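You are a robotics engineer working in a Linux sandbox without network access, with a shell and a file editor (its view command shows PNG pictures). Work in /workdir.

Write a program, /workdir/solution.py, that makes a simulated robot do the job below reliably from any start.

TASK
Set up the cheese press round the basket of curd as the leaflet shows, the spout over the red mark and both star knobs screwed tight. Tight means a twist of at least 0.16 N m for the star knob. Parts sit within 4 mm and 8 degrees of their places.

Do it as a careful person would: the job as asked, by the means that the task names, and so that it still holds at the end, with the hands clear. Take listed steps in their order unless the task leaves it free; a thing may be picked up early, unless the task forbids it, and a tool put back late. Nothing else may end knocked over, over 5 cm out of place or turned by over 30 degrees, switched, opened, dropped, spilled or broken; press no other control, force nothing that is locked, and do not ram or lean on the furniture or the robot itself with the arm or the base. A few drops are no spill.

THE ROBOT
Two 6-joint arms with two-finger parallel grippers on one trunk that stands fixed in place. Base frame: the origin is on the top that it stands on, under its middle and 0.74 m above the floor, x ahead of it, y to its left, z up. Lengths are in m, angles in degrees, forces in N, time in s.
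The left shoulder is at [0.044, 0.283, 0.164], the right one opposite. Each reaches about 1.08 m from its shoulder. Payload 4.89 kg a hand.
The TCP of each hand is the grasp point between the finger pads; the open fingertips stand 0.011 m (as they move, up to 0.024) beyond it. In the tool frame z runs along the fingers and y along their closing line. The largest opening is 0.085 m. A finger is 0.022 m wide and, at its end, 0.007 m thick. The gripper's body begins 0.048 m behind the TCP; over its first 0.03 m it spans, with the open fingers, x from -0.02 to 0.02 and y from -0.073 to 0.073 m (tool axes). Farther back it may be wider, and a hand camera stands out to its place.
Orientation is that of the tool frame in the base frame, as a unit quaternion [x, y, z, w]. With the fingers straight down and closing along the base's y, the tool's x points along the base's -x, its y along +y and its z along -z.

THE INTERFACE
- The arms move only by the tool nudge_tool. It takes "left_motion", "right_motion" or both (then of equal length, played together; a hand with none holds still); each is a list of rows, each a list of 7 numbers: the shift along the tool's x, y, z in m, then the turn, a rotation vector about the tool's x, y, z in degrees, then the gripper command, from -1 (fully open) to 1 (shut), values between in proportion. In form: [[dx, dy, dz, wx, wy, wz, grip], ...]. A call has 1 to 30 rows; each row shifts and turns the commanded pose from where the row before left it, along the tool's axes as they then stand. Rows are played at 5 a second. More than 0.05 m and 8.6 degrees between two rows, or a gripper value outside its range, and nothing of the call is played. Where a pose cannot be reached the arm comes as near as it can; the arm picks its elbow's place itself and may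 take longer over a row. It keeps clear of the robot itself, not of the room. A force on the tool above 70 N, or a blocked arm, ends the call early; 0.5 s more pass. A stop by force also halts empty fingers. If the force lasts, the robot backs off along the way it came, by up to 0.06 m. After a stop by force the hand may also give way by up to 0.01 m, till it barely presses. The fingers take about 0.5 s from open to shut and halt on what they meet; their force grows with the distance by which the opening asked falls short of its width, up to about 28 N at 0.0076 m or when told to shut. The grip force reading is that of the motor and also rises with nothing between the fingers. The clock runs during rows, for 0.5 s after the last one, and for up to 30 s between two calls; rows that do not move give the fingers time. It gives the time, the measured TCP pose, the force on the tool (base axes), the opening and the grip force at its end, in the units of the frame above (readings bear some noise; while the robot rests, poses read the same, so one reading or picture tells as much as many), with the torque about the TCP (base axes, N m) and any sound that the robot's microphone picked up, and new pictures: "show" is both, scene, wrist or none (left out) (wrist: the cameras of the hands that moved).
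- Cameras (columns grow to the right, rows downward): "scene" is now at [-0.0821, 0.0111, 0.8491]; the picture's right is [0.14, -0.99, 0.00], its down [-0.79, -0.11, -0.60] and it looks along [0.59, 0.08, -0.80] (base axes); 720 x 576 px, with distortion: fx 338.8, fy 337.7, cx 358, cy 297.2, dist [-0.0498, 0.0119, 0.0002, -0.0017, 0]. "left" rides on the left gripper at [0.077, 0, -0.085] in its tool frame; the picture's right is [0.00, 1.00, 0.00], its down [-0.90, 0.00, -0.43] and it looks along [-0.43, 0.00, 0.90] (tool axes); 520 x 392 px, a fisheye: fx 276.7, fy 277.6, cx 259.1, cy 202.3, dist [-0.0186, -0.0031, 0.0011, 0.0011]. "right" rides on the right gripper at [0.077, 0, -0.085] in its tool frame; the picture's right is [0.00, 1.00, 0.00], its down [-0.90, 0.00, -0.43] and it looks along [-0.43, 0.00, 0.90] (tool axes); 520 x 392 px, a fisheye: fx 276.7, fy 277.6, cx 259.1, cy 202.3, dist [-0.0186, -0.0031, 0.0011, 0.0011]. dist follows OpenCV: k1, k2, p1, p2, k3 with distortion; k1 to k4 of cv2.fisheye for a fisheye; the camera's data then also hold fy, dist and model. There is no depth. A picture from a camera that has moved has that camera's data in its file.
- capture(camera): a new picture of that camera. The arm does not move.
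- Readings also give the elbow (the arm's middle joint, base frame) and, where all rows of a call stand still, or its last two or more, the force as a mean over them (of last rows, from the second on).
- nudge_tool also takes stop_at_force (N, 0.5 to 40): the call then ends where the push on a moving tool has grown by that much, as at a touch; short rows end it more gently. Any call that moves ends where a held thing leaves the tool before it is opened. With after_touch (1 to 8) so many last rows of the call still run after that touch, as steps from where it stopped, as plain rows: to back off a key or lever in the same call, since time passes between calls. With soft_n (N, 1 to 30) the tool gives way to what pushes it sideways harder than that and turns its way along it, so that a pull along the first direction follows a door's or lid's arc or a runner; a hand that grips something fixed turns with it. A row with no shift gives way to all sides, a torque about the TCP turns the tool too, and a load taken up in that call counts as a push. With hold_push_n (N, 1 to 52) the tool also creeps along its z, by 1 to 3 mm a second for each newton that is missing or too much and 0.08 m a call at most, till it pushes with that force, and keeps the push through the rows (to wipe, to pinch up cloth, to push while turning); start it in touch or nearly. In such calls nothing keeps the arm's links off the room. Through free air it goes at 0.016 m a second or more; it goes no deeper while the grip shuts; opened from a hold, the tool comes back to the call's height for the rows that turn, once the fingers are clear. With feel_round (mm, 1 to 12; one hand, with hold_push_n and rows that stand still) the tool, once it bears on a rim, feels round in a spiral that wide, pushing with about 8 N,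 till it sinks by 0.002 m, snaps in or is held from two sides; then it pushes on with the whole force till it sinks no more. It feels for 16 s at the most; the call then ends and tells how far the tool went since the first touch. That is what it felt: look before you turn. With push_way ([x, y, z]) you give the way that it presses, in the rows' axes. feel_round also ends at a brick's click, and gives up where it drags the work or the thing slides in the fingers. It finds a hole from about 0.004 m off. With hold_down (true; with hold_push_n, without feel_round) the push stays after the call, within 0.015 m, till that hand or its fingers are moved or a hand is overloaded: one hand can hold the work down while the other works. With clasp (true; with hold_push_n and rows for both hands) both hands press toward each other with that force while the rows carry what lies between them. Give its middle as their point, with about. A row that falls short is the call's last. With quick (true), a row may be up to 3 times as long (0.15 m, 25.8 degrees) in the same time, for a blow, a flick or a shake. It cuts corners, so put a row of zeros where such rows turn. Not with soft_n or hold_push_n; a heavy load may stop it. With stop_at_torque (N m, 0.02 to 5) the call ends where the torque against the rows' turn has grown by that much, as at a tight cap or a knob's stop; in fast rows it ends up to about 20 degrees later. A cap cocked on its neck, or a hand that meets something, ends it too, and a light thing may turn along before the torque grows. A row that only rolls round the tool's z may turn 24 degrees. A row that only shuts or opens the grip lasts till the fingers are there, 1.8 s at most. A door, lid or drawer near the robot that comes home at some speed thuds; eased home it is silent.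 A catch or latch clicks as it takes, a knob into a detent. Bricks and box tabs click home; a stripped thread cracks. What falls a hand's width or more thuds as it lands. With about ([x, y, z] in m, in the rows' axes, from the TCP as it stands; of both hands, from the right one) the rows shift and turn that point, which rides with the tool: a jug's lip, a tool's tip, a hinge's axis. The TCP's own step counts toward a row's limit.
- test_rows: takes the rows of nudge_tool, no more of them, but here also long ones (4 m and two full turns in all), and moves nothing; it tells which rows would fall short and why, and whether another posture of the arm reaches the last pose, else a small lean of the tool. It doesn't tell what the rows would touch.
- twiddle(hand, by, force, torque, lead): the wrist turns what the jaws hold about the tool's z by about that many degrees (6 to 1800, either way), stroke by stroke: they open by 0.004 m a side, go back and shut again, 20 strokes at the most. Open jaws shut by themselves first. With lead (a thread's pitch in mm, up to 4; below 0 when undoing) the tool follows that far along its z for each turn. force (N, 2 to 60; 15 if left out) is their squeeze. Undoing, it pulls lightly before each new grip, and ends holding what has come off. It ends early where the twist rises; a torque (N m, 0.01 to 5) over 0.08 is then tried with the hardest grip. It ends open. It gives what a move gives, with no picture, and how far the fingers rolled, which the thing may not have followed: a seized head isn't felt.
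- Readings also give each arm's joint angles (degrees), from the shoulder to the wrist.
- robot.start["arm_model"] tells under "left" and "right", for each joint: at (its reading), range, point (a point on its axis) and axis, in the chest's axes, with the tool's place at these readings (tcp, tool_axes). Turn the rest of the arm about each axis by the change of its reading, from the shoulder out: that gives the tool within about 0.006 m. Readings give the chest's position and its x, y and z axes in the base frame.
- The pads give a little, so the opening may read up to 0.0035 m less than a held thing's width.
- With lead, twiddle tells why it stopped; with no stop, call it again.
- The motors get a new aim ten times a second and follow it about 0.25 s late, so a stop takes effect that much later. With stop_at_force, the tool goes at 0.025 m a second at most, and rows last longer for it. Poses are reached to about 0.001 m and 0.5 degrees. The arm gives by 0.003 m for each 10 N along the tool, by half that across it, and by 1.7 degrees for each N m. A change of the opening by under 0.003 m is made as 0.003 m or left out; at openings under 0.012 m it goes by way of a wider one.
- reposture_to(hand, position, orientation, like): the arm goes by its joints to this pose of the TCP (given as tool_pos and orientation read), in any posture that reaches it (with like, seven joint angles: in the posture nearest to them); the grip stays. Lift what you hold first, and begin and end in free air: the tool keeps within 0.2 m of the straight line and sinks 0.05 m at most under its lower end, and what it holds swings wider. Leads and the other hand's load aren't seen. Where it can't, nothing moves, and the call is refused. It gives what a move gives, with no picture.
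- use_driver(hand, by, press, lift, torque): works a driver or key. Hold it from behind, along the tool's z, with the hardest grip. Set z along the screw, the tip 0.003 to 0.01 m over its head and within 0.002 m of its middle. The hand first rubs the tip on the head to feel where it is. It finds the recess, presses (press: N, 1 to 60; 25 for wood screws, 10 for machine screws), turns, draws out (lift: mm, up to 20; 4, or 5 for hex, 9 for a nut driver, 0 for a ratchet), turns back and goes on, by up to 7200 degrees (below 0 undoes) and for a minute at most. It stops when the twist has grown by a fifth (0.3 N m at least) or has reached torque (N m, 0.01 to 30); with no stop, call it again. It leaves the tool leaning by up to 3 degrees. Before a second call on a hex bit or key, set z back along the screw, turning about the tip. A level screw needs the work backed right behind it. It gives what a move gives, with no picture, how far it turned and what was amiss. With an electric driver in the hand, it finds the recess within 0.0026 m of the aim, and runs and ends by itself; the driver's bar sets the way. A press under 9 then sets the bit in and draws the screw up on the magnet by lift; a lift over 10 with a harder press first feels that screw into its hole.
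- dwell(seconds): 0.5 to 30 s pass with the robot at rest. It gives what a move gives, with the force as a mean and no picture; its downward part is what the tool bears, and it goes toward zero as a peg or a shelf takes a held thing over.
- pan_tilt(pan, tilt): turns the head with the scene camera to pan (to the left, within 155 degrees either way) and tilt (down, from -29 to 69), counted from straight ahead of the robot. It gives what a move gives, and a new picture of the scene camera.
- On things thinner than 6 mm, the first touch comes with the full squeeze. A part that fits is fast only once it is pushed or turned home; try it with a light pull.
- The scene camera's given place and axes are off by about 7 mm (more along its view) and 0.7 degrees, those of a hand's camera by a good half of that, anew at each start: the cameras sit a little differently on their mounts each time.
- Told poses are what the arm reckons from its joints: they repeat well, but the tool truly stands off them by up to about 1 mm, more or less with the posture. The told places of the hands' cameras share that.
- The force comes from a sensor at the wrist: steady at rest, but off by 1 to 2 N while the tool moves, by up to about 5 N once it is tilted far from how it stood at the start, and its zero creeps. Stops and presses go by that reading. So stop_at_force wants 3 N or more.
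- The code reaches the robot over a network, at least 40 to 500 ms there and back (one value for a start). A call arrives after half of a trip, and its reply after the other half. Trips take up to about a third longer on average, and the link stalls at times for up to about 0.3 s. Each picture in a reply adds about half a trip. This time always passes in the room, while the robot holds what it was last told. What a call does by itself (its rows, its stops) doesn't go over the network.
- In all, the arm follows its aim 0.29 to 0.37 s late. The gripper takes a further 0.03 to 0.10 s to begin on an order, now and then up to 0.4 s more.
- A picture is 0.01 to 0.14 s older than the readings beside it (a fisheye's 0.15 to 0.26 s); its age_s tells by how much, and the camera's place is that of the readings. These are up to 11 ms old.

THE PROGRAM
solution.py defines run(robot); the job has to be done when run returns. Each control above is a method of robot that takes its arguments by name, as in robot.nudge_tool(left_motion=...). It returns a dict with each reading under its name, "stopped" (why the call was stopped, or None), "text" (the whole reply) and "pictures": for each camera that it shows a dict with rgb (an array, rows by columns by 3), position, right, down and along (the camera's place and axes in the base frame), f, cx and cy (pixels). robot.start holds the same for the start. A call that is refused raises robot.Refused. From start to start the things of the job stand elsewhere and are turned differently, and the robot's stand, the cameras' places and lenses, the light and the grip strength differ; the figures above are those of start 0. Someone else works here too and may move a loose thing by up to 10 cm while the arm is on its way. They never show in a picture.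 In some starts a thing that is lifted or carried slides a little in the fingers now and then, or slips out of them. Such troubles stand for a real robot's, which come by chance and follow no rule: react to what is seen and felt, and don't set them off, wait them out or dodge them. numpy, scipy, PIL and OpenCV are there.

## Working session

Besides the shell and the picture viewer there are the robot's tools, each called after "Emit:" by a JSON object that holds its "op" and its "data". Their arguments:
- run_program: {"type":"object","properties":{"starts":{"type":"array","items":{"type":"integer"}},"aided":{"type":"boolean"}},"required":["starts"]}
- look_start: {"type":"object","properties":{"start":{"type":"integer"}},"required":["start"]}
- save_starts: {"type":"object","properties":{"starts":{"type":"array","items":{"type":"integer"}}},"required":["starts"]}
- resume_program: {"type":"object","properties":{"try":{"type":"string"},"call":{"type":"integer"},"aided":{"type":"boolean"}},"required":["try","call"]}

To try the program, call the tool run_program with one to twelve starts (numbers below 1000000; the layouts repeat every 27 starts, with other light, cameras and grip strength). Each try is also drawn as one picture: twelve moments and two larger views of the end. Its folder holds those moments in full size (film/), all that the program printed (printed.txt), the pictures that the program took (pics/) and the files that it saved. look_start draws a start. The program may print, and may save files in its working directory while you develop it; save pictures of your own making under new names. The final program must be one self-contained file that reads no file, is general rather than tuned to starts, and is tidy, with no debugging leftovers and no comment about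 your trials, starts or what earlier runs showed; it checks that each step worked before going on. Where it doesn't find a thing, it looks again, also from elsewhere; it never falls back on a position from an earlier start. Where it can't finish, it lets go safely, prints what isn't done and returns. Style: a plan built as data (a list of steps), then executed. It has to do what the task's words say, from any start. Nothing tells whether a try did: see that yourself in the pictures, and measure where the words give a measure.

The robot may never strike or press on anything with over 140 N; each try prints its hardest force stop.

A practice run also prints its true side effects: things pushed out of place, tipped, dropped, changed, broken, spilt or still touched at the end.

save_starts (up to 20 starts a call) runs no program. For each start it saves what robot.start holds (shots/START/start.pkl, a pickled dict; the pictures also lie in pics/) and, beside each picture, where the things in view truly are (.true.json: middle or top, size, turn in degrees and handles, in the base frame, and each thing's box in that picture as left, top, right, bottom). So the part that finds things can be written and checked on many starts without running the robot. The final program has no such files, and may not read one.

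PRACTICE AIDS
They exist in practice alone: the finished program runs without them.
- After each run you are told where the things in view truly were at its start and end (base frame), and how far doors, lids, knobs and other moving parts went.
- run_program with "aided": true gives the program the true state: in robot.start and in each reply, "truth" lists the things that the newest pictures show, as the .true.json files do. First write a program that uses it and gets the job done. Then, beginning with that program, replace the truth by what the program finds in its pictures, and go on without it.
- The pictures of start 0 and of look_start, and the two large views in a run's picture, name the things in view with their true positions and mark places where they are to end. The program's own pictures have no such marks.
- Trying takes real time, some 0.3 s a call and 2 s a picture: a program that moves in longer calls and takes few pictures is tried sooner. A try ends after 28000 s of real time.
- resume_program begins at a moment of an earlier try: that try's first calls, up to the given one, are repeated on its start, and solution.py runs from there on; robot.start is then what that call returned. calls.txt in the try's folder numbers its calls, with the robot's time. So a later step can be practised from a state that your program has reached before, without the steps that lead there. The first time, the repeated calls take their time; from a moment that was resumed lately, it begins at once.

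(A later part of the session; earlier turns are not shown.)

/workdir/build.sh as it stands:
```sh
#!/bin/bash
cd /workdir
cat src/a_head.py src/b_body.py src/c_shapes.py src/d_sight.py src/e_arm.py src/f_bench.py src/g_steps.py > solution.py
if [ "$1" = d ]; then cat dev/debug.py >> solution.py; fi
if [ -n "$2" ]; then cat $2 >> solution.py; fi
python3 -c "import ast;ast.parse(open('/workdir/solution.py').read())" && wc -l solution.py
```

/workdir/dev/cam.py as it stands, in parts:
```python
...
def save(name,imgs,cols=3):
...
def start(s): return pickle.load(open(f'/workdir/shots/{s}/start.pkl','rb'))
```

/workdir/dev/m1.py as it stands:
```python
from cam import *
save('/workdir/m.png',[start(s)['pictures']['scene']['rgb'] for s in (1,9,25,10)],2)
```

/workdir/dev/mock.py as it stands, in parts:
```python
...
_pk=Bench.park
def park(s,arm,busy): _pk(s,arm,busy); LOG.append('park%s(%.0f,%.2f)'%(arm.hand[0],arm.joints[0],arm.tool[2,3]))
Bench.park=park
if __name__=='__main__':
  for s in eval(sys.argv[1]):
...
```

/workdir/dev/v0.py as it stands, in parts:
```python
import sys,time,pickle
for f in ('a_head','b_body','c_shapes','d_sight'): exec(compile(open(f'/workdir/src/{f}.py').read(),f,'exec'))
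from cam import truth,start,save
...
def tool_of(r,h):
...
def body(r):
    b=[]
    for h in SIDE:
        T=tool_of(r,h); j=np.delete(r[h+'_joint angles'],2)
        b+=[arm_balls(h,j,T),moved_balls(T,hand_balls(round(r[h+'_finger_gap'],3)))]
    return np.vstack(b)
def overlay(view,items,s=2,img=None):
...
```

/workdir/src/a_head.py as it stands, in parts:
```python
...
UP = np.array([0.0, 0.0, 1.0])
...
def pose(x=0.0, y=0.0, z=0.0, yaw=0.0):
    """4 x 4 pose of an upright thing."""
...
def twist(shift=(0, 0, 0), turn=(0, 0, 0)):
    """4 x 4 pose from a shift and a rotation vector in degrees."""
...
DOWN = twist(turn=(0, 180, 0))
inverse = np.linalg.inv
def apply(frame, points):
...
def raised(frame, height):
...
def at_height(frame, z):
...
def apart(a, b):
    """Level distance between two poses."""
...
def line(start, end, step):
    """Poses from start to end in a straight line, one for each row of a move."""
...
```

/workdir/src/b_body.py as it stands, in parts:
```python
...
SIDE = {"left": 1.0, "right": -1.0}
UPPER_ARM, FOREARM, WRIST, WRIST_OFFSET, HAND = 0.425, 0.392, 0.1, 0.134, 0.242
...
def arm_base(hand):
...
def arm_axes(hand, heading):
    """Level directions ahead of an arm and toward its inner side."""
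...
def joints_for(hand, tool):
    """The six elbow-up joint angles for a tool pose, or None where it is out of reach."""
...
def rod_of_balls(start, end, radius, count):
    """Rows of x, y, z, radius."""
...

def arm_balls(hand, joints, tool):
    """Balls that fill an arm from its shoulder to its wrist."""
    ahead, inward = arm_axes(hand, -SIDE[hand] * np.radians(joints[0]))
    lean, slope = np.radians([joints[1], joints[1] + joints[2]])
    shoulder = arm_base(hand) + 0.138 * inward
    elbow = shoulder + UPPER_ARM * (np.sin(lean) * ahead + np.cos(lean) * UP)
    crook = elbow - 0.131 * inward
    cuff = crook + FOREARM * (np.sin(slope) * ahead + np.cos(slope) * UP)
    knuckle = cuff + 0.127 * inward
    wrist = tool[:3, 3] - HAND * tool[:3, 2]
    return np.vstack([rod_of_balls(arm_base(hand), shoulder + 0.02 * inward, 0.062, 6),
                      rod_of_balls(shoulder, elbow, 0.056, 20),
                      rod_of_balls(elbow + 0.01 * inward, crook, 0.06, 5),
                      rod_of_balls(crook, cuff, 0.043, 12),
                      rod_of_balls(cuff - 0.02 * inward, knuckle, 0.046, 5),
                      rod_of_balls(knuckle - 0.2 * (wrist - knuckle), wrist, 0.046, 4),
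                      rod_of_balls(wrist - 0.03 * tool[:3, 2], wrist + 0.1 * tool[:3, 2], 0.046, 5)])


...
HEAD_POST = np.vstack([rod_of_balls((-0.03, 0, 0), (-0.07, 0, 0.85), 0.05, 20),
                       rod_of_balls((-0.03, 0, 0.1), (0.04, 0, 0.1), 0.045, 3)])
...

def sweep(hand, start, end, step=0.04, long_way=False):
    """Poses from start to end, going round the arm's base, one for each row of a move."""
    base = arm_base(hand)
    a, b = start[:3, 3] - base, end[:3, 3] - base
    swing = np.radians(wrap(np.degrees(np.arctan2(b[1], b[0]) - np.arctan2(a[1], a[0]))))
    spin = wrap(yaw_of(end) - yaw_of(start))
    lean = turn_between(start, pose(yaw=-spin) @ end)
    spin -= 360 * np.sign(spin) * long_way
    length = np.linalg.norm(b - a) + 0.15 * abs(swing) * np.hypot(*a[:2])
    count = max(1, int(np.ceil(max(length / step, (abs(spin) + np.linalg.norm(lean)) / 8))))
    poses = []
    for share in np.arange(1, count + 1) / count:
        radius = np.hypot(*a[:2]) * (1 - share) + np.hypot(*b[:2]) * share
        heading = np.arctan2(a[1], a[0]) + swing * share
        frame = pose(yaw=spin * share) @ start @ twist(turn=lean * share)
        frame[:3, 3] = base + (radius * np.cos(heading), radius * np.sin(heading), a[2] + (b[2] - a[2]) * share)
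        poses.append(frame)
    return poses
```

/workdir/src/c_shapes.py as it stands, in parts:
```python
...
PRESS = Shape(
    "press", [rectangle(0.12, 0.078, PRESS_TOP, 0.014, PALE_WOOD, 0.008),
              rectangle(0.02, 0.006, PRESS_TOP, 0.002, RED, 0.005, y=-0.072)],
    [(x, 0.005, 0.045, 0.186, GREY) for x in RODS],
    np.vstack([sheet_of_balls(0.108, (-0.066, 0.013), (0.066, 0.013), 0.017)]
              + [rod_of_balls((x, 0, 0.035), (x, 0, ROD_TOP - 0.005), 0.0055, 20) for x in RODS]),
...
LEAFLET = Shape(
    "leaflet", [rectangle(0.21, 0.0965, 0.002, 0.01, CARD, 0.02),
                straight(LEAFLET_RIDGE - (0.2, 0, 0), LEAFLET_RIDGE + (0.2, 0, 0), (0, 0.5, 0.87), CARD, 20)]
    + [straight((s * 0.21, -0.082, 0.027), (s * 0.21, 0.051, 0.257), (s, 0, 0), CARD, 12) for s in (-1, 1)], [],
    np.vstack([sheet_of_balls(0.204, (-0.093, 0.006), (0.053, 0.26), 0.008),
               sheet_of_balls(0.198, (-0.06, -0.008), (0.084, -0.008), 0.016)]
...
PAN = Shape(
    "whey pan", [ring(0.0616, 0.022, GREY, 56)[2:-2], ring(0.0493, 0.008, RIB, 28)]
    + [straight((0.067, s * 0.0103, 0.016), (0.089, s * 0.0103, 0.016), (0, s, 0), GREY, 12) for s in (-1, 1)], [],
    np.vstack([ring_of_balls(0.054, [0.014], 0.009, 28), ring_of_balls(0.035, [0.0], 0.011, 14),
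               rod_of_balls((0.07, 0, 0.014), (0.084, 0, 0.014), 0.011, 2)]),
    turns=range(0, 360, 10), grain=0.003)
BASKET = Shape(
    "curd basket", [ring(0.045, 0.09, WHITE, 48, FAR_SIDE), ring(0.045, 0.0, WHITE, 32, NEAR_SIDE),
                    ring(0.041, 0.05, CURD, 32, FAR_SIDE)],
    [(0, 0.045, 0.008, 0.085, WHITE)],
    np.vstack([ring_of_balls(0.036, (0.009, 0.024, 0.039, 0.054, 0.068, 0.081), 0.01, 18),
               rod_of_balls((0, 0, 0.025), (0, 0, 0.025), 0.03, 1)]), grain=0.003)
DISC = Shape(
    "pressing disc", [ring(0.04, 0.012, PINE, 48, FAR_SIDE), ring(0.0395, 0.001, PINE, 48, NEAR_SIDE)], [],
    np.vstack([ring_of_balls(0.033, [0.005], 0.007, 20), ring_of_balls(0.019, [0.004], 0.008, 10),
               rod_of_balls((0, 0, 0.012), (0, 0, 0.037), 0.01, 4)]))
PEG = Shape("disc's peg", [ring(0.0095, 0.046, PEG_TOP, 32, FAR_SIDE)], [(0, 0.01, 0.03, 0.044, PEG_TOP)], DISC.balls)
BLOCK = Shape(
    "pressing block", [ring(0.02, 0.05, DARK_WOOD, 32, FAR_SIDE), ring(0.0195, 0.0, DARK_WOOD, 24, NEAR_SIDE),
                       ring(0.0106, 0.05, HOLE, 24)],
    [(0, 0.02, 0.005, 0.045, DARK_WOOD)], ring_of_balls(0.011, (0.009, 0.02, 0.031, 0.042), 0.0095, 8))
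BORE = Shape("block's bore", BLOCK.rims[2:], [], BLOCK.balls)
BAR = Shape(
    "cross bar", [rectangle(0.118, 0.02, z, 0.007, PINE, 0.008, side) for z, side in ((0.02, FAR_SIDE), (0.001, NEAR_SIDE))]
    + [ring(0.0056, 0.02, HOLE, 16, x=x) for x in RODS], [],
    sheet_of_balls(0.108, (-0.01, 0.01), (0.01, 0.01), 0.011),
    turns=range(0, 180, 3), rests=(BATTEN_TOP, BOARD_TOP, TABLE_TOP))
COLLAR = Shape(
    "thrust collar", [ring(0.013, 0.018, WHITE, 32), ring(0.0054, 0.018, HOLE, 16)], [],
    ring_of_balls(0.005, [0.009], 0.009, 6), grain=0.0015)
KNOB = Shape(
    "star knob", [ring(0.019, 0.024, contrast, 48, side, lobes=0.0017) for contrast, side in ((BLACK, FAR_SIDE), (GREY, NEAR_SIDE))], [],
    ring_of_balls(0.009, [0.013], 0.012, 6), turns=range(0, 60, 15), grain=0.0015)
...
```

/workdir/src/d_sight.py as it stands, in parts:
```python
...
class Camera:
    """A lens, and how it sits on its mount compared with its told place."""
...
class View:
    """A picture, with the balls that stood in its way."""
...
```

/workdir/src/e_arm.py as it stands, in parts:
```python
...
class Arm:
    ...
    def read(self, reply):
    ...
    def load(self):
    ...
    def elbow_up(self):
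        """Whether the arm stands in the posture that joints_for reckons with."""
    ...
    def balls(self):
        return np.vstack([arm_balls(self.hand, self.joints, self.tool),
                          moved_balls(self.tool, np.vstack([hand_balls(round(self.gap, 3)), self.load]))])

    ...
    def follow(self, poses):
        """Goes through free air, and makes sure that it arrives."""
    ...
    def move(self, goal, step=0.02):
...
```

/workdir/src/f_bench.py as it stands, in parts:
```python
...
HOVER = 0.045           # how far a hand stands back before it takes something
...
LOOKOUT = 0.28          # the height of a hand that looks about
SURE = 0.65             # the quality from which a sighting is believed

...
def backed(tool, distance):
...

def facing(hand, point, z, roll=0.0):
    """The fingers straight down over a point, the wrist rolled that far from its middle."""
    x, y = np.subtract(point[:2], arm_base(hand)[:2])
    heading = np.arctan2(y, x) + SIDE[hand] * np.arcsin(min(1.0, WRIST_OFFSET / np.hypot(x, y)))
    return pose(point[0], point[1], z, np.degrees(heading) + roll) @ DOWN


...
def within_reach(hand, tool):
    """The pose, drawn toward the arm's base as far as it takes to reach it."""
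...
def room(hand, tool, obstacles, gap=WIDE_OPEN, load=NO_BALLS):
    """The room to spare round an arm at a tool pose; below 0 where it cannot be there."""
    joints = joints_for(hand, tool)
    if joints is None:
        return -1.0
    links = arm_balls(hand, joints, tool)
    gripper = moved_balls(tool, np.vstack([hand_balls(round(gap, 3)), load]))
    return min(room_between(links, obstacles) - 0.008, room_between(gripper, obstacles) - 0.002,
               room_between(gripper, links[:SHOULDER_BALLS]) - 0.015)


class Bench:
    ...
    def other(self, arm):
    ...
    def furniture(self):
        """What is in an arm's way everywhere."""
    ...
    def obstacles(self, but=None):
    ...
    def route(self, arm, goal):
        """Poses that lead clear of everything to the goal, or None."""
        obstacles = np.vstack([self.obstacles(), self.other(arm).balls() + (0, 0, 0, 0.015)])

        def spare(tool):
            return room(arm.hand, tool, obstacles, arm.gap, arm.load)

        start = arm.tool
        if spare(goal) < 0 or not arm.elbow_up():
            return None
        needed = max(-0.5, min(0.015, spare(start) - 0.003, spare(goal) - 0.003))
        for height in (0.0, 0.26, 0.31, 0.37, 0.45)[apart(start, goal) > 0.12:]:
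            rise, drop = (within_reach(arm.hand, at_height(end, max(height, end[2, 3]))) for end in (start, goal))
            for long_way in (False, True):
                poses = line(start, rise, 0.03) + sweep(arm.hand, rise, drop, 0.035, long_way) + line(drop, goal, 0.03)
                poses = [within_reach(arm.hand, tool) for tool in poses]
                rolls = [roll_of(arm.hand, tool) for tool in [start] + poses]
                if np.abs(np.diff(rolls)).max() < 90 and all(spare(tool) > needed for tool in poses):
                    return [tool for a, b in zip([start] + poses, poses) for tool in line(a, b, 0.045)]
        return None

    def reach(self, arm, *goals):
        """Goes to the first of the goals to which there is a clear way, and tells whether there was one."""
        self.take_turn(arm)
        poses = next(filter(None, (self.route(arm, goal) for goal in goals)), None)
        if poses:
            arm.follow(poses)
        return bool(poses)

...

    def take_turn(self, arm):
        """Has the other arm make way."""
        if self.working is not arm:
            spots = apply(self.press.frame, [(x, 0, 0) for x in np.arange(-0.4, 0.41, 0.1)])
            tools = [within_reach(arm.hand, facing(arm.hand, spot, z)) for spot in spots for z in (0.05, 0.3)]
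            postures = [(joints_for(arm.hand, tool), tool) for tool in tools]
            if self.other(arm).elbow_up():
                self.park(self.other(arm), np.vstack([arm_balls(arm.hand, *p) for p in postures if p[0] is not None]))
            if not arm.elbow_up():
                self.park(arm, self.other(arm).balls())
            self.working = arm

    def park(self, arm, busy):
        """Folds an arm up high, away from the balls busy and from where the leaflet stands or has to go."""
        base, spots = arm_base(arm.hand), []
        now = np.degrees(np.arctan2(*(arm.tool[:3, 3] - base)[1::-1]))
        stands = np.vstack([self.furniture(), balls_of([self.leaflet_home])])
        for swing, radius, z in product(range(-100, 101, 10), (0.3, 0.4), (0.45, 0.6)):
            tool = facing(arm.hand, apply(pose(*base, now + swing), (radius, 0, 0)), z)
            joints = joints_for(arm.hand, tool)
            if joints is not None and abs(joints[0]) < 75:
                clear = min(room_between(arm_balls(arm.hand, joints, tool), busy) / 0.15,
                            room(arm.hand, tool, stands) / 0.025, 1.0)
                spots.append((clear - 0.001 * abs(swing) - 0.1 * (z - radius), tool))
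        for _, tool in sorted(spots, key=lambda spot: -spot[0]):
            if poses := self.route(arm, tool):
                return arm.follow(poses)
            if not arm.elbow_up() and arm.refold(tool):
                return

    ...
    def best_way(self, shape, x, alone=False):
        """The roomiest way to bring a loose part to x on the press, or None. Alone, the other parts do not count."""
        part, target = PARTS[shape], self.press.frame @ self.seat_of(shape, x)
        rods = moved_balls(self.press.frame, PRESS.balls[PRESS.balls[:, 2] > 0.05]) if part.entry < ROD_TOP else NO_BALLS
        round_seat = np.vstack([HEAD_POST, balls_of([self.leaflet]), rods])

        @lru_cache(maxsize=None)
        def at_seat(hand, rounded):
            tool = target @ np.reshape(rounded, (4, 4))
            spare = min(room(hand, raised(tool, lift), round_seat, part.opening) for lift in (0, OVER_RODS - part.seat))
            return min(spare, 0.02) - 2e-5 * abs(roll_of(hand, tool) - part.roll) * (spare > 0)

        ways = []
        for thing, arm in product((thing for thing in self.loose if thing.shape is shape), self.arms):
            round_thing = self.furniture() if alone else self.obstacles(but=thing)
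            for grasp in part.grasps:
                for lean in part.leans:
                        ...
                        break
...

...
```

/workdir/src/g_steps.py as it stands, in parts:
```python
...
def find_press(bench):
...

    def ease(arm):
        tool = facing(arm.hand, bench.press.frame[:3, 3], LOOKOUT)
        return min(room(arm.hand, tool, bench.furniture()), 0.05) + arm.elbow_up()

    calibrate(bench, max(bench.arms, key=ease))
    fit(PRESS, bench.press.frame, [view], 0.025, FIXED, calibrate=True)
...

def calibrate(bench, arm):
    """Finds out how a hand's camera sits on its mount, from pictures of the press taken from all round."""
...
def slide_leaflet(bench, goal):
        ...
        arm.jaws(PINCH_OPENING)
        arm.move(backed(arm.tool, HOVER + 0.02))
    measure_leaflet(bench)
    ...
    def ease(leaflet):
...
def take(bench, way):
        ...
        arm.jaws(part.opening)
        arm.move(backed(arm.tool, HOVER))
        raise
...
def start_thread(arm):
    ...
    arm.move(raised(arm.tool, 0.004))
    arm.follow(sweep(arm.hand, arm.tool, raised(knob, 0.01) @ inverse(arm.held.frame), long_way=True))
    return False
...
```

```bash
cd /workdir; python3 - <<'E'
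p='/workdir/src/b_body.py'; s=open(p).read()
a=s.index('def arm_balls'); b=s.index('@lru_cache')
s=s[:a]+'''def linkage(hand, joints):
    """The way inward, the places of an arm's joints from its shoulder to its wrist, and the tool's pose."""
    side, (swing, lean, bend, droop, tip, roll) = SIDE[hand], np.radians(joints)
    ahead, inward = arm_axes(hand, -side * swing)
    upper, fore, link = (np.sin(angle) * ahead + np.cos(angle) * UP
                         for angle in (lean, lean + bend, lean + bend - droop + np.pi / 2))
    along = np.cos(tip) * inward + np.sin(tip) * side * np.cross(link, inward)
    across = side * np.sin(roll) * np.cross(along, link) - np.cos(roll) * link
    places = arm_base(hand) + np.cumsum([0.138 * inward, UPPER_ARM * upper, -0.131 * inward, FOREARM * fore,
                                         (WRIST_OFFSET - 0.007) * inward, WRIST * link], axis=0)
    tool = twist(places[-1] + HAND * along)
    tool[:3, :3] = np.column_stack([across, np.cross(along, across), along])
    return inward, places, tool


def arm_balls(hand, joints):
    """Balls that fill an arm from its shoulder to its wrist."""
    inward, (shoulder, elbow, crook, cuff, knuckle, wrist), tool = linkage(hand, joints)
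    return np.vstack([rod_of_balls(arm_base(hand), shoulder + 0.02 * inward, 0.062, 6),
                      rod_of_balls(shoulder, elbow, 0.056, 20),
                      rod_of_balls(elbow + 0.01 * inward, crook, 0.06, 5),
                      rod_of_balls(crook, cuff, 0.043, 12),
                      rod_of_balls(cuff - 0.02 * inward, knuckle, 0.046, 5),
                      rod_of_balls(knuckle - 0.2 * (wrist - knuckle), wrist, 0.046, 4),
                      rod_of_balls(wrist - 0.03 * tool[:3, 2], wrist + 0.1 * tool[:3, 2], 0.046, 5)])


'''+s[b:]
a=s.index('def sweep')
s=s[:a]+'''def sweep(hand, start, end):
    """Tool poses from one set of joint angles to another, all joints turning evenly."""
    count = int(np.abs(end - start).max() / 3.5) + 1
    return [linkage(hand, start + (end - start) * share)[2] for share in np.arange(1, count + 1) / count]
'''
open(p,'w').write(s)

p='/workdir/src/e_arm.py'; s=open(p).read()
s=s.replace("arm_balls(self.hand, self.joints, self.tool)","arm_balls(self.hand, self.joints)")
open(p,'w').write(s)

p='/workdir/src/f_bench.py'; s=open(p).read()
s=s.replace("links = arm_balls(hand, joints, tool)","links = arm_balls(hand, joints)")
a=s.index('        start = arm.tool\n'); b=s.index('    def reach(')
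s=s[:a]+'''        start, least = arm.tool, spare(goal)
        if least < 0 or not arm.elbow_up():
            return None
        for margin, height, bulge in product((0.015, 0.003), (0.0, 0.26, 0.31, 0.37, 0.45), BULGES):
            if height == 0 and (apart(start, goal) > 0.12 or any(bulge)):
                continue
            rise, drop = (within_reach(arm.hand, at_height(end, max(height, end[2, 3]))) for end in (start, goal))
            first, last = (joints_for(arm.hand, tool) for tool in (rise, drop))
            if first is None or last is None:
                continue
            middle = (first + last) / 2 + bulge
            across = sweep(arm.hand, first, middle) + sweep(arm.hand, middle, last)
            poses = line(start, rise, 0.03) + across + line(drop, goal, 0.03)
            needed = max(-0.5, min(margin, spare(start) - 0.003, least - 0.003))
            if all(tool[2, 3] > min(rise[2, 3], drop[2, 3]) - 0.01 for tool in across) and all(spare(tool) > needed for tool in poses):
                return in_rows(start, poses)
        return None

'''+s[b:]
s=s.replace('''SURE = 0.65 ''','''BULGES = [(swing, lean, -lean, 0, 0, 0) for lean in (0, 15) for swing in (0, -15, 15)]    # detours, in joint angles
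SURE = 0.65 ''')
a=s.index('    def take_turn'); b=s.index('    def park(')
s=s[:a]+'''    def beat(self, arm, z):
        """Tool poses along the press and the boards beside it."""
        return [facing(arm.hand, spot, z) for spot in apply(self.press.frame, [(x, 0, 0) for x in np.arange(-0.4, 0.41, 0.05)])]

    def take_turn(self, arm):
        """Has the other arm make way."""
        if self.working is not arm:
            postures = [joints_for(arm.hand, within_reach(arm.hand, tool)) for z in (0.05, 0.3) for tool in self.beat(arm, z)[::2]]
            if self.other(arm).elbow_up():
                self.park(self.other(arm), np.vstack([arm_balls(arm.hand, joints) for joints in postures if joints is not None]))
            if not arm.elbow_up():
                self.park(arm, self.other(arm).balls())
            self.working = arm

'''+s[b:]
s=s.replace("arm_balls(arm.hand, joints, tool), busy","arm_balls(arm.hand, joints), busy")
s=s.replace('''            round_thing = self.furniture() if alone else self.obstacles(but=thing)
''','''            round_thing = np.vstack([self.furniture() if alone else self.obstacles(but=thing), folded(self.other(arm).hand)])
''')
s=s.replace('''def facing(''','''def folded(hand):
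    """The room that a parked arm takes, however it is turned."""
    return rod_of_balls(arm_base(hand), arm_base(hand) + 0.6 * UP, 0.23, 7)


def facing(''')
open(p,'w').write(s)

p='/workdir/src/a_head.py'; s=open(p).read()
s+='''

def in_rows(start, poses):
    """A finely spaced way, thinned out as far as the length of a row allows."""
    kept = [start]
    for tool, following in zip(poses, poses[1:] + [None]):
        if following is None or len(line(kept[-1], following, 0.04)) > 1:
            kept += line(kept[-1], tool, 0.04)
    return kept[1:]
'''
open(p,'w').write(s)

p='/workdir/src/g_steps.py'; s=open(p).read()
a=s.index('    def ease(arm):'); b=s.index('    calibrate(bench, max(')
s=s[:a]+'''    def ease(arm):
        fixed = np.vstack([HEAD_POST, bench.leaflet.balls(), folded(bench.other(arm).hand)])
        return sum(room(arm.hand, tool, fixed, 0.04) > 0 for tool in bench.beat(arm, 0.1))

'''+s[b:]
s=s.replace("arm.move(backed(arm.tool, HOVER + 0.02))","arm.move(backed(arm.tool, HOVER))")
s=s.replace("    arm.follow(sweep(arm.hand, arm.tool, raised(knob, 0.01) @ inverse(arm.held.frame), long_way=True))","    arm.follow([at_height(tool, arm.tool[2, 3]) for tool in turned[::-1]])")
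open(p,'w').write(s)
p='/workdir/dev/v0.py'; s=open(p).read()
s=s.replace("arm_balls(h,j,T)","arm_balls(h,j)")
open(p,'w').write(s)
E
cd dev; python3 - <<'E'
exec(open('v0.py').read())
rng=np.random.default_rng(0)
for h in SIDE:
    for _ in range(3):
        T=pose(.5,rng.uniform(-.2,.2),.2,rng.uniform(-90,90))@DOWN@twist(turn=rng.uniform(-20,20,3)); j=joints_for(h,T); print(np.abs(linkage(h,j)[2]-T).max())
st=start(25); print(linkage('right',np.delete(st['right_joint angles'],2))[2]-tool_of(st,'right'))
E
export OMP_NUM_THREADS=1 OPENBLAS_NUM_THREADS=1; (python3 mock.py "range(0,27,2)" > a.txt 2>&1 &) ; timeout 560 python3 mock.py "range(1,27,2)"; sleep 5; cat a.txt
```

```text
2.220446049250313e-16
2.220446049250313e-16
2.220446049250313e-16
4.579669976578771e-16
1.1102230246251565e-16
2.220446049250313e-16
[[ 0.      0.0017 -0.     -0.0004]
 [ 0.0017 -0.      0.      0.0001]
 [ 0.      0.      0.      0.0003]
 [ 0.      0.      0.      0.    ]]
1 7s rows 1139 calls 155 parkl(10,0.60) cal6 cal1 look look look pan:r basket:r disc:r block:r bar:r-7 collar:r collar:r knob:r knob:r parkr(28,0.45)
3 4s rows 1130 calls 154 parkl(23,0.60) cal6 cal1 look look look pan:r basket:r disc:r block:r bar:r collar:r collar:r knob:r knob:r parkr(37,0.45)
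5 5s rows 1177 calls 155 parkl(-2,0.60) cal6 cal1 look look look pan:r basket:r disc:r block:r bar:r-7 collar:r collar:r knob:r knob:r parkr(34,0.45)
7 6s rows 1144 calls 154 parkl(16,0.60) cal6 cal1 look look look pan:r basket:r disc:r block:r bar:r collar:r collar:r knob:r knob:r parkr(33,0.45)
9 5s rows 1132 calls 154 parkl(18,0.60) cal6 cal1 look look look pan:r basket:r disc:r block:r bar:r collar:r collar:r knob:r knob:r parkr(35,0.45)
11 5s rows 1135 calls 154 parkl(32,0.60) cal6 cal1 look look look pan:r basket:r disc:r block:r bar:r7 collar:r collar:r knob:r knob:r parkr(34,0.45)
13 10s rows 1334 calls 179 parkl(36,0.60) cal6 cal1 look look look SLIDE 0.08 ('left', -0.0) parkr(39,0.60) pan:r parkl(51,0.45) basket:r parkr(25,0.60) cal6 disc:l block:l bar:l collar:l collar:l knob:l knob:l SLIDE 0.08 ('left', -0.0) parkl(50,0.45)
15 5s rows 1166 calls 156 parkl(38,0.60) cal6 cal1 look look look pan:r basket:r disc:r block:r bar:r collar:r collar:r knob:r knob:r parkr(38,0.45)
17 5s rows 1148 calls 155 parkl(1,0.60) cal6 cal1 look look look pan:r basket:r disc:r block:r bar:r-7 collar:r collar:r knob:r knob:r parkr(34,0.45)
19 10s rows 1407 calls 177 parkr(0,0.60) cal6 cal1 look look look SLIDE 0.08 ('left', 0.12) parkl(55,0.60) cal6 pan:r basket:r disc:l parkr(34,0.60) block:l bar:l collar:l collar:l knob:l knob:l SLIDE 0.08 ('left', 0.12) parkl(43,0.45)
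21 5s rows 1194 calls 155 parkl(22,0.60) cal6 cal1 look look look pan:r basket:r disc:r block:r bar:r7 collar:r collar:r knob:r knob:r parkr(37,0.45)
23 5s rows 1126 calls 155 parkl(11,0.45) cal6 cal1 look look look pan:r basket:r disc:r block:r bar:r-7 collar:r collar:r knob:r knob:r parkr(29,0.45)
25 26s rows 122 calls 10 parkl(14,0.45) parkr(-16,0.45) cal6 cal1 look look look !!!whey pan into the recess, its spout over the red mark: the whey pan cannot be reached
0 13s rows 1401 calls 180 parkl(47,0.60) cal6 cal1 look look look SLIDE 0.16 ('right', 0.0) pan:r basket:r parkr(28,0.60) cal6 disc:l block:l bar:l collar:l collar:l knob:l knob:l SLIDE 0.16 ('right', 0.0) parkl(49,0.60) parkr(12,0.45)
2 6s rows 1149 calls 154 parkl(22,0.60) cal6 cal1 look look look pan:r basket:r disc:r block:r bar:r7 collar:r collar:r knob:r knob:r parkr(35,0.45)
4 5s rows 1134 calls 154 parkl(1,0.45) cal6 cal1 look look look pan:r basket:r disc:r block:r bar:r-7 collar:r collar:r knob:r knob:r parkr(29,0.45)
6 4s rows 1154 calls 154 parkl(1,0.60) cal6 cal1 look look look pan:r basket:r disc:r block:r bar:r collar:r collar:r knob:r knob:r parkr(33,0.45)
8 11s rows 1424 calls 179 parkl(41,0.60) cal6 cal1 look look look SLIDE 0.12 ('left', 0.12) parkr(35,0.45) pan:r parkl(54,0.60) basket:r parkr(24,0.45) cal6 disc:l block:l bar:l collar:l collar:l knob:l knob:l SLIDE 0.12 ('left', 0.12) parkl(42,0.45)
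10 15s rows 1401 calls 179 parkr(2,0.60) cal6 cal1 look look look SLIDE 0.12 ('left', 0.12) parkl(57,0.60) cal6 pan:r basket:r disc:l parkr(33,0.60) block:l bar:l collar:l collar:l knob:l knob:l SLIDE 0.12 ('left', 0.12) parkl(40,0.45)
12 6s rows 1125 calls 154 parkl(23,0.60) cal6 cal1 look look look pan:r basket:r disc:r block:r bar:r-7 collar:r collar:r knob:r knob:r parkr(35,0.45)
14 5s rows 1154 calls 155 parkl(12,0.60) cal6 cal1 look look look pan:r basket:r disc:r block:r bar:r collar:r collar:r knob:r knob:r parkr(35,0.45)
16 8s rows 131 calls 11 parkl(42,0.60) cal6 cal1 look look look SLIDE 0.08 ('right', -0.12) !!!make room for the arms: the right arm finds no clear way
18 4s rows 1135 calls 154 parkl(9,0.45) cal6 cal1 look look look pan:r basket:r disc:r block:r bar:r collar:r collar:r knob:r knob:r parkr(30,0.45)
20 5s rows 1155 calls 154 parkl(15,0.60) cal6 cal1 look look look pan:r basket:r disc:r block:r bar:r7 collar:r collar:r knob:r knob:r parkr(33,0.45)
22 6s rows 1139 calls 154 parkl(62,0.60) cal6 cal1 look look look pan:r basket:r disc:r block:r bar:r7 collar:r collar:r knob:r knob:r parkr(38,0.45)
24 5s rows 1145 calls 154 parkl(21,0.60) cal6 cal1 look look look pan:r basket:r disc:r block:r bar:r-7 collar:r collar:r knob:r knob:r parkr(34,0.45)
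26 6s rows 132 calls 11 parkl(41,0.60) cal6 cal1 look look look SLIDE 0.08 ('right', 0.0) !!!make room for the arms: the right arm finds no clear way
```

```bash
cd /workdir; ./build.sh d
```

```text
1429 solution.py
```

Emit:
{"op": "run_program", "data": {"starts": [1], "aided": true}}

```text
start 1: the program ran to its end; ended at 495 s after 204 calls; force stops 0; side effects: none; picture: runs/019_start1/film.png
truly, at the start (base frame, m): cheese press base middle [0.415, -0.006, 0.096], turned 36.0 degrees; whey pan middle [0.206, -0.283, 0.027], turned 124.0 degrees; curd basket middle [0.108, -0.168, 0.061], turned 34.0 degrees; pressing disc middle [0.642, 0.119, 0.039], turned 41.0 degrees; pressing block middle [0.576, 0.194, 0.041], turned 41.0 degrees; cross bar middle [0.684, 0.268, 0.034], turned 131.0 degrees; thrust collar middle [0.236, -0.142, 0.025], turned 34.0 degrees; thrust collar middle [0.196, -0.084, 0.025], turned 34.0 degrees; star knob middle [0.497, 0.238, 0.028], turned 41.0 degrees; star knob middle [0.55, 0.284, 0.028], turned 41.0 degrees; cheese press right board middle [0.627, 0.219, 0.012], turned 41.0 degrees; cheese press leaflet middle [0.213, 0.244, 0.133], turned 46.0 degrees
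truly, at the end (base frame, m): cheese press base middle [0.415, -0.006, 0.096], turned 36.0 degrees; whey pan middle [0.235, -0.214, 0.027], turned 107.0 degrees; curd basket middle [0.108, -0.168, 0.061], turned 34.0 degrees; pressing disc middle [0.642, 0.119, 0.039], turned 41.0 degrees; pressing block middle [0.576, 0.194, 0.041], turned 41.0 degrees; cross bar middle [0.684, 0.268, 0.034], turned 131.0 degrees; thrust collar middle [0.236, -0.142, 0.025], turned 34.0 degrees; thrust collar middle [0.196, -0.084, 0.025], turned 34.0 degrees; star knob middle [0.497, 0.238, 0.028], turned 41.0 degrees; star knob middle [0.55, 0.284, 0.028], turned 41.0 degrees
   loose [('basket', 0.108, -0.168, 0.016), ('collar', 0.235, -0.142, 0.016), ('collar', 0.195, -0.084, 0.016), ('disc', 0.641, 0.119, 0.016), ('knob', 0.497, 0.237, 0.016), ('bar', 0.683, 0.268, 0.024), ('knob', 0.55, 0.283, 0.016), ('block', 0.575, 0.194, 0.016), ('pan', 0.22, -0.22, 0.016)]
[186 450]     fit whey pan 1 (0.2200,-0.2184,0.0161,y17.0,t0.0) d [-0.3  1.1  0. ] q0.99 s1.00 
[188 453]     fit whey pan 2 (0.2200,-0.2183,0.0161,y17.0,t0.0) d [-0.   0.1 -0. ] q0.94 s0.93 
[194 461]    r nudge 9 {'stop_at_force': 4.0} [0.2771, -0.2366, 0.0521] F [-0.4, -1.2, 0.7] Mz -0.01 gap 0.022   
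[195 463]     fit whey pan 1 (0.2200,-0.2184,0.0160,y17.0,t0.0) d [-0.  -0.1 -0.1] q0.84 s0.77 
[196 464]    r nudge 1  [0.2771, -0.2367, 0.0522] F [-0.2, -0.9, 1.2] Mz -0.02 gap 0.0044   
[197 466] > insert right whey pan (0.2773,-0.2371,0.0520,y72.0,t0.0) lean 0 spin -90 score 0.043 
[199 474]       T whey pan [0.401, -0.014, 0.245] -54.0 1 [0.233, 0.257]
[199 474]     fit whey pan 1 (0.4128,-0.0049,0.2347,y-143.8,t0.2) d [-1.7 -0.1 -0. ] q0.79 s0.73 
[199 474]     fit whey pan 1 (0.4135,-0.0044,0.2342,y-144.3,t1.2) d [-1.   0.4 -0.6] q0.88 s0.73 
[199 474]     fit press 1 (0.4147,-0.0061,-0.0001,y36.2,t0.0) d [-0.2 -0.2 -0.1] q0.44 s1.00 
[199 474]     find press []
[199 474]     fit press 1 (0.4147,-0.0062,-0.0001,y36.2,t0.0) d [ 0.  -0.  -0.1] q0.43 s1.00 
[199 474] > put_back right whey pan (0.2773,-0.2371,0.0520,y72.0,t0.0) lean 0 spin -90 score 0.043
[201 488]    r nudge 25 {'stop_at_force': 4.0} [0.2766, -0.2371, 0.0521] F [0.2, -1.2, 1.0] Mz 0.03 gap 0.0044 stopped in row 25 (right hand): the force on the tool changed by as much as was asked; the commanded pose now   
[202 489]    r nudge 1  [0.2765, -0.2371, 0.0521] F [0.5, -0.8, 0.6] Mz -0.01 gap 0.022   
whey pan into the recess, its spout over the red mark: the press is not to be seen
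[203 490] > carry_out leaflet back in its place
[203 490] > carry_out hands clear
[204 495]    parked right (0.3649,-0.1622,0.4499,y-159.3,t0.4) [ 20.5 -13.7  86.8  73.4  89.8  -0.2]
Not done: whey pan into the recess, its spout over the red mark; curd basket onto the pan; pressing disc into the basket; pressing block over the disc's peg; cross bar over both rods; first thrust collar onto its rod; second thrust collar onto its rod; first star knob onto its rod; second star knob onto its rod; first star knob screwed down; second star knob screwed down; first star knob tight; second star knob tight
[204 495] real 752 cpu 15
```

```bash
cd /workdir; head -90 runs/019_start1/printed.txt | cut -c1-260; ls runs/019_start1; cat > dev/rv.py <<'E'
import sys
exec(open('/workdir/dev/v0.py').read())
for f in ('e_arm','f_bench','g_steps'): exec(compile(open(f'/workdir/src/{f}.py').read(),f,'exec'))
import glob
SH={s.name:s for s in (PRESS,LEAFLET,PAN,BASKET,DISC,PEG,BLOCK,BORE,BAR,COLLAR,KNOB)}
def loadall(p):
    o=[]
    with open(p,'rb') as f:
        while True:
            try: o.append(pickle.load(f))
            except EOFError: return o
class Run:
    def __init__(s,n):
        s.dir=glob.glob('/workdir/runs/%03d_*'%n)[0]; s.views={v['id']:v for v in loadall(s.dir+'/views.pkl')}; s.fits=loadall(s.dir+'/fits.pkl')
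    def view(s,i,mount=None):
        v=s.views[i]; p=dict(v['picture']); p['rgb']=cv2.imdecode(p['jpg'],1); c=Camera(p)
        if mount is None: mount=next((f['mount'] for f in s.fits if i in f['views']),np.eye(4))
        c.mount=mount; return View(c,p,v['screens'])
    def at(s,n,shape=None): return [f for f in s.fits if f['n']==n and (shape is None or shape in f['shape'])]
    def pic(s,f,sc=2,which=-1):
        v=s.view(f['views'][which],f['mount']); im=overlay(v,[(SH[f['shape']],f['frame'])],sc); cv2.putText(im,'%d %s q%.2f'%(f['n'],f['shape'],f['q']),(10,25),0,.7,(255,255,0),2); return im
if __name__=='__main__':
    R=Run(int(sys.argv[1])); ims=[]
    for a in sys.argv[2:]:
        n,_,sh=a.partition(':'); fs=R.at(int(n),sh or None)
        if fs: ims.append(R.pic(fs[-1] if sh else fs[0],2 if len(sys.argv)<7 else 1))
        else: ims+=[R.view(i).rgb.astype(np.uint8) for i,v in R.views.items() if v['n']==int(n)]
    save('/workdir/m.png',ims,2 if len(ims)<5 else 3)
E
cd dev; python3 rv.py 19 199:press 199:pan 195 186
```

```text
[0 0] > carry_out find the press
[1 0]       T cheese press base [0.415, -0.006, 0.096] 36.0 0 [0.0, 0.191]
[1 0]       T whey pan [0.206, -0.283, 0.027] 124.0 0 [0.016, 0.038]
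[1 0]       T curd basket [0.108, -0.168, 0.061] 34.0 0 [0.016, 0.106]
[1 0]       T pressing disc [0.642, 0.119, 0.039] 41.0 0 [0.016, 0.062]
[1 0]       T pressing block [0.576, 0.194, 0.041] 41.0 0 [0.016, 0.066]
[1 0]       T cross bar [0.684, 0.268, 0.034] 131.0 0 [0.024, 0.044]
[1 0]       T thrust collar [0.236, -0.142, 0.025] 34.0 0 [0.016, 0.034]
[1 0]       T thrust collar [0.196, -0.084, 0.025] 34.0 0 [0.016, 0.034]
[1 0]       T star knob [0.497, 0.238, 0.028] 41.0 0 [0.016, 0.04]
[1 0]       T star knob [0.55, 0.284, 0.028] 41.0 0 [0.016, 0.04]
[1 0]       T cheese press right board [0.627, 0.219, 0.012] 41.0 0 [0.0, 0.024]
[1 0]       T cheese press leaflet [0.213, 0.244, 0.133] 46.0 0 [0.0, 0.265]
[1 0]     find press ['(0.4266,-0.0000,0.0044,y36.5,t0.1)q0.94 s1.00']
[1 0]     find leaflet ['(0.2211,0.2474,0.0096,y45.8,t0.2)q0.71 s0.95']
[2 4]    parked left (0.4083,0.2234,0.6003,y170.1,t0.3) [10.  -3.1 52.8 49.9 90.2  0. ]
[4 8]       T cheese press left board [0.191, -0.209, 0.014] 34.0 0 [0.0, 0.028]
[14 28]     find press ['(0.4166,-0.0073,0.0016,y35.7,t0.7)q0.94 s1.00']
[14 28]     fit press 6 (0.4149,-0.0059,0.0000,y35.7,t0.0) d [-1.7  1.3  0. ] q0.93 s1.00 ('mount', array([1. , 2.4, 2.1]), array([0.6 , 0.16, 0.15]))
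[14 28]     fit press 1 (0.4150,-0.0059,-0.0000,y35.7,t0.0) d [ 0. -0. -0.] q0.95 s1.00 ('mount', array([-0.1,  4.7, -3.2]), array([-0.46,  0.36,  0.68]))
[14 28]     fit leaflet 1 (0.2143,0.2452,0.0001,y44.9,t0.0) d [-6.7 -2.2  0.1] q0.64 s0.94 
[14 28] > carry_out find the parts
[16 34]     find whey pan ['(0.1926,-0.2917,0.0162,y34.3,t0.0)q0.99 s1.00']
[16 34]     find curd basket ['(0.1081,-0.1679,0.0161,y-0.2,t0.0)q1.00 s1.00']
[16 34]     find pressing disc ['(0.1000,-0.1602,-0.0000,y0.0,t0.0)q0.58 s1.00', '(0.1937,-0.2867,0.0160,y-0.1,t0.0)q0.56 s1.00', '(0.3718,-0.0985,0.0160,y0.0,t0.0)q0.46 s1.00']
[16 34]     find pressing block []
[16 34]     find cross bar ['(0.1279,-0.0097,0.0240,y44.7,t0.0)q0.50 s0.94']
[16 34]     find thrust collar ['(0.2349,-0.1418,0.0160,y-0.0,t0.0)q1.00 s1.00', '(0.1955,-0.0843,0.0160,y-0.1,t0.0)q0.98 s1.00']
[16 34]     find star knob []
[16 34]    loose [('basket', 0.108, -0.168, 0.016), ('collar', 0.235, -0.142, 0.016), ('pan', 0.193, -0.292, 0.016), ('collar', 0.195, -0.084, 0.016)]
[18 40]     find pressing disc ['(0.1933,-0.2869,0.0160,y-0.3,t0.0)q0.56 s1.00', '(0.0834,-0.1584,-0.0000,y0.0,t0.0)q0.46 s1.00']
[18 40]     find pressing block []
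[18 40]     find cross bar ['(0.0844,-0.0557,0.0160,y45.0,t0.0)q0.59 s0.86', '(0.0985,-0.0269,0.0000,y44.3,t0.0)q0.56 s1.00', '(0.2765,-0.2038,0.0000,y126.5,t0.0)q0.48 s0.89']
[18 40]     find star knob []
[18 40]    loose [('basket', 0.108, -0.168, 0.016), ('collar', 0.235, -0.142, 0.016), ('pan', 0.193, -0.292, 0.016), ('collar', 0.195, -0.084, 0.016)]
[20 49]     find pressing disc ['(0.6410,0.1187,0.0159,y0.5,t0.0)q1.00 s1.00']
[20 49]     find pressing block ['(0.5754,0.1935,0.0160,y0.3,t0.0)q0.86 s1.00', '(0.5491,0.2849,-0.0000,y0.0,t0.0)q0.46 s1.00']
[20 49]     find cross bar ['(0.6830,0.2682,0.0240,y131.1,t0.0)q0.99 s0.96', '(0.5279,0.1909,0.0240,y134.1,t0.0)q0.47 s1.00', '(0.7018,0.1200,0.0160,y41.1,t0.0)q0.47 s1.00']
[20 49]     find star knob ['(0.4974,0.2370,0.0160,y41.5,t0.0)q1.00 s1.00', '(0.5498,0.2826,0.0160,y41.7,t0.0)q0.98 s1.00']
[20 49]    loose [('basket', 0.108, -0.168, 0.016), ('collar', 0.235, -0.142, 0.016), ('pan', 0.193, -0.292, 0.016), ('collar', 0.195, -0.084, 0.016), ('disc', 0.641, 0.119, 0.016), ('knob', 0.497, 0.237, 0.016), ('bar', 0.683, 0.268, 0.024), ('knob', 0.55, 0.
[20 49] > carry_out make room for the arms
[20 49] > carry_out whey pan into the recess, its spout over the red mark
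[20 49] > take right whey pan (0.2140,-0.2353,0.0522,y-20.7,t0.0) lean 0 spin -90 score 0.045
[21 52]    r nudge 1  [0.6328, 0.1528, 0.2825] F [-0.1, -1.2, 1.0] Mz 0.0 gap 0.022   
[23 59]    loose [('basket', 0.108, -0.168, 0.016), ('collar', 0.235, -0.142, 0.016), ('pan', 0.193, -0.292, 0.016), ('collar', 0.195, -0.084, 0.016), ('disc', 0.641, 0.119, 0.016), ('knob', 0.497, 0.237, 0.016), ('bar', 0.683, 0.268, 0.024), ('knob', 0.55, 0.
[23 59]     fit whey pan 1 (0.1925,-0.2915,0.0164,y34.3,t0.0) d [-0.1  0.3  0.2] q0.97 s1.00 
[25 62]       T whey pan [0.239, -0.221, 0.027] 125.0 0 [0.016, 0.038]
[25 62]     fit whey pan 2 (0.1926,-0.2914,0.0167,y34.3,t0.0) d [0.1 0.  0.3] q0.52 s0.94 
whey pan into the recess, its spout over the red mark: the whey pan is not where it was
[27 68]     find whey pan ['(0.2257,-0.2295,0.0163,y85.5,t0.0)q0.76 s1.00']
[27 68]    loose [('basket', 0.108, -0.168, 0.016), ('collar', 0.235, -0.142, 0.016), ('collar', 0.195, -0.084, 0.016), ('disc', 0.641, 0.119, 0.016), ('knob', 0.497, 0.237, 0.016), ('bar', 0.683, 0.268, 0.024), ('knob', 0.55, 0.283, 0.016), ('block', 0.575, 0
[29 73]     find whey pan ['(0.2256,-0.2298,0.0163,y35.1,t0.0)q0.98 s0.95']
[29 73]    loose [('basket', 0.108, -0.168, 0.016), ('collar', 0.235, -0.142, 0.016), ('collar', 0.195, -0.084, 0.016), ('disc', 0.641, 0.119, 0.016), ('knob', 0.497, 0.237, 0.016), ('bar', 0.683, 0.268, 0.024), ('knob', 0.55, 0.283, 0.016), ('block', 0.575, 0
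[29 73] > take right whey pan (0.2859,-0.2297,0.0523,y90.1,t0.0) lean 0 spin -90 score 0.044
[30 75]    r nudge 1  [0.1926, -0.2915, 0.2795] F [-0.9, -0.5, 0.5] Mz -0.02 gap 0.022   
[32 83]    loose [('basket', 0.108, -0.168, 0.016), ('collar', 0.235, -0.142, 0.016), ('collar', 0.195, -0.084, 0.016), ('disc', 0.641, 0.119, 0.016), ('knob', 0.497, 0.237, 0.016), ('bar', 0.683, 0.268, 0.024), ('knob', 0.55, 0.283, 0.016), ('block', 0.575, 0
[32 83]     fit whey pan 1 (0.2255,-0.2293,0.0162,y34.8,t0.0) d [-0.1  0.5 -0.1] q0.99 s1.00 
[34 86]     fit whey pan 2 (0.2255,-0.2292,0.0160,y34.8,t0.0) d [-0.   0.1 -0.2] q0.95 s0.94 
[40 94]    r nudge 9 {'stop_at_force': 4.0} [0.2861, -0.2293, 0.0526] F [-0.2, -0.3, 0.3] Mz 0.01 gap 0.022   
[41 95]     fit whey pan 1 (0.2254,-0.2291,0.0159,y34.7,t0.0) d [-0.1  0.1 -0.1] q0.85 s0.78 
[42 97]    r nudge 1  [0.2861, -0.2294, 0.0526] F [0.3, -0.8, 0.8] Mz 0.0 gap 0.0044   
[43 99] > insert right whey pan (0.2857,-0.2294,0.0519,y89.7,t0.0) lean 0 spin -90 score 0.044 
[45 106]       T whey pan [0.4, -0.013, 0.244] -55.0 1 [0.232, 0.257]
[45 106]     fit whey pan 1 (0.4124,-0.0044,0.2337,y-144.6,t0.3) d [-1.4  0.3 -0.1] q0.79 s0.73 
[45 106]     fit whey pan 1 (0.4128,-0.0044,0.2330,y-144.8,t1.0) d [-1.1  0.4 -0.8] q0.87 s0.73 
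[45 106]     fit press 1 (0.4150,-0.0061,-0.0001,y36.1,t0.0) d [ 0.1 -0.1 -0.1] q0.45 s1.00 
[45 106]     find press []
[45 106]     fit press 1 (0.4150,-0.0061,-0.0001,y36.1,t0.0) d [ 0.   0.  -0.1] q0.45 s1.00 
[45 106] > put_back right whey pan (0.2857,-0.2294,0.0519,y89.7,t0.0) lean 0 spin -90 score 0.044
[47 119]    r nudge 24 {'stop_at_force': 4.0} [0.2843, -0.2295, 0.0527] F [-0.4, -1.0, 1.0] Mz 0.0 gap 0.0044 stopped in row 24 (right hand): the force on the tool changed by as much as was asked; the commanded pose now   
[48 120]    r nudge 1  [0.2843, -0.2295, 0.0527] F [-0.3, -0.5, 0.9] Mz 0.0 gap 0.022   
whey pan into the recess, its spout over the red mark: the press is not to be seen
[49 122] > take right whey pan (0.2857,-0.2294,0.0519,y89.7,t0.0) lean 0 spin -90 score 0.044
[50 123]    r nudge 1  [0.2836, -0.2294, 0.0978] F [0.0, -0.7, 0.3] Mz -0.03 gap 0.022   
[52 126]       T whey pan [0.238, -0.22, 0.027] 124.0 0 [0.016, 0.038]
[52 126]    loose [('basket', 0.108, -0.168, 0.016), ('collar', 0.235, -0.142, 0.016), ('collar', 0.195, -0.084, 0.016), ('disc', 0.641, 0.119, 0.016), ('knob', 0.497, 0.237, 0.016), ('bar', 0.683, 0.268, 0.024), ('knob', 0.55, 0.283, 0.016), ('block', 0.575, 
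[52 126]     fit whey pan 1 (0.2244,-0.2288,0.0160,y34.3,t0.0) d [-1.   0.3  0.1] q1.00 s1.00 
[54 128]     fit whey pan 2 (0.2243,-0.2288,0.0161,y34.3,t0.0) d [-0.  -0.1  0. ] q0.97 s0.93 
[60 137]    r nudge 9 {'stop_at_force': 4.0} [0.2846, -0.2292, 0.0524] F [-0.1, 0.3, 0.1] Mz -0.02 gap 0.022   
[61 138]     fit whey pan 1 (0.2245,-0.2285,0.0161,y34.2,t0.0) d [0.1 0.3 0. ] q0.89 s0.77 
[62 139]    r nudge 1  [0.2846, -0.2292, 0.0524] F [-0.5, -0.8, 1.1] Mz 0.02 gap 0.0044   
[63 142] > insert right whey pan (0.2848,-0.2293,0.0521,y89.2,t0.0) lean 0 spin -90 score 0.044 
[65 149]       T whey pan [0.402, -0.014, 0.245] -55.0 1 [0.232, 0.258]
[65 149]     fit whey pan 1 (0.4136,-0.0051,0.2346,y-144.7,t0.4) d [-1.5  0.5 -0. ] q0.73 s0.72 
[65 149]     fit whey pan 1 (0.4141,-0.0045,0.2341,y-145.1,t2.1) d [-0.9  1.1 -0.5] q0.84 s0.72 
[65 149]     fit press 1 (0.4146,-0.0059,-0.0000,y36.1,t0.0) d [-0.4  0.1 -0. ] q0.46 s1.00 
[65 149]     find press ['(0.4146,-0.0059,-0.0000,y36.1,t0.0)q0.46 s1.00']
[65 149]     fit press 1 (0.4146,-0.0059,-0.0001,y36.1,t0.0) d [ 0. -0. -0.] q0.45 s1.00 
[65 149] > put_back right whey pan (0.2848,-0.2293,0.0521,y89.2,t0.0) lean 0 spin -90 score 0.044
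[67 162]    r nudge 25 {'stop_at_force': 4.0} [0.2847, -0.2281, 0.0524] F [-0.4, -0.4, 2.9] Mz 0.01 gap 0.0044 stopped in row 25 (right hand): the force on the tool changed by as much as was asked; the commanded pose now   
calls.txt
film
film.png
fits.pkl
pics
printed.txt
solution.py
states.pkl
views.pkl
```

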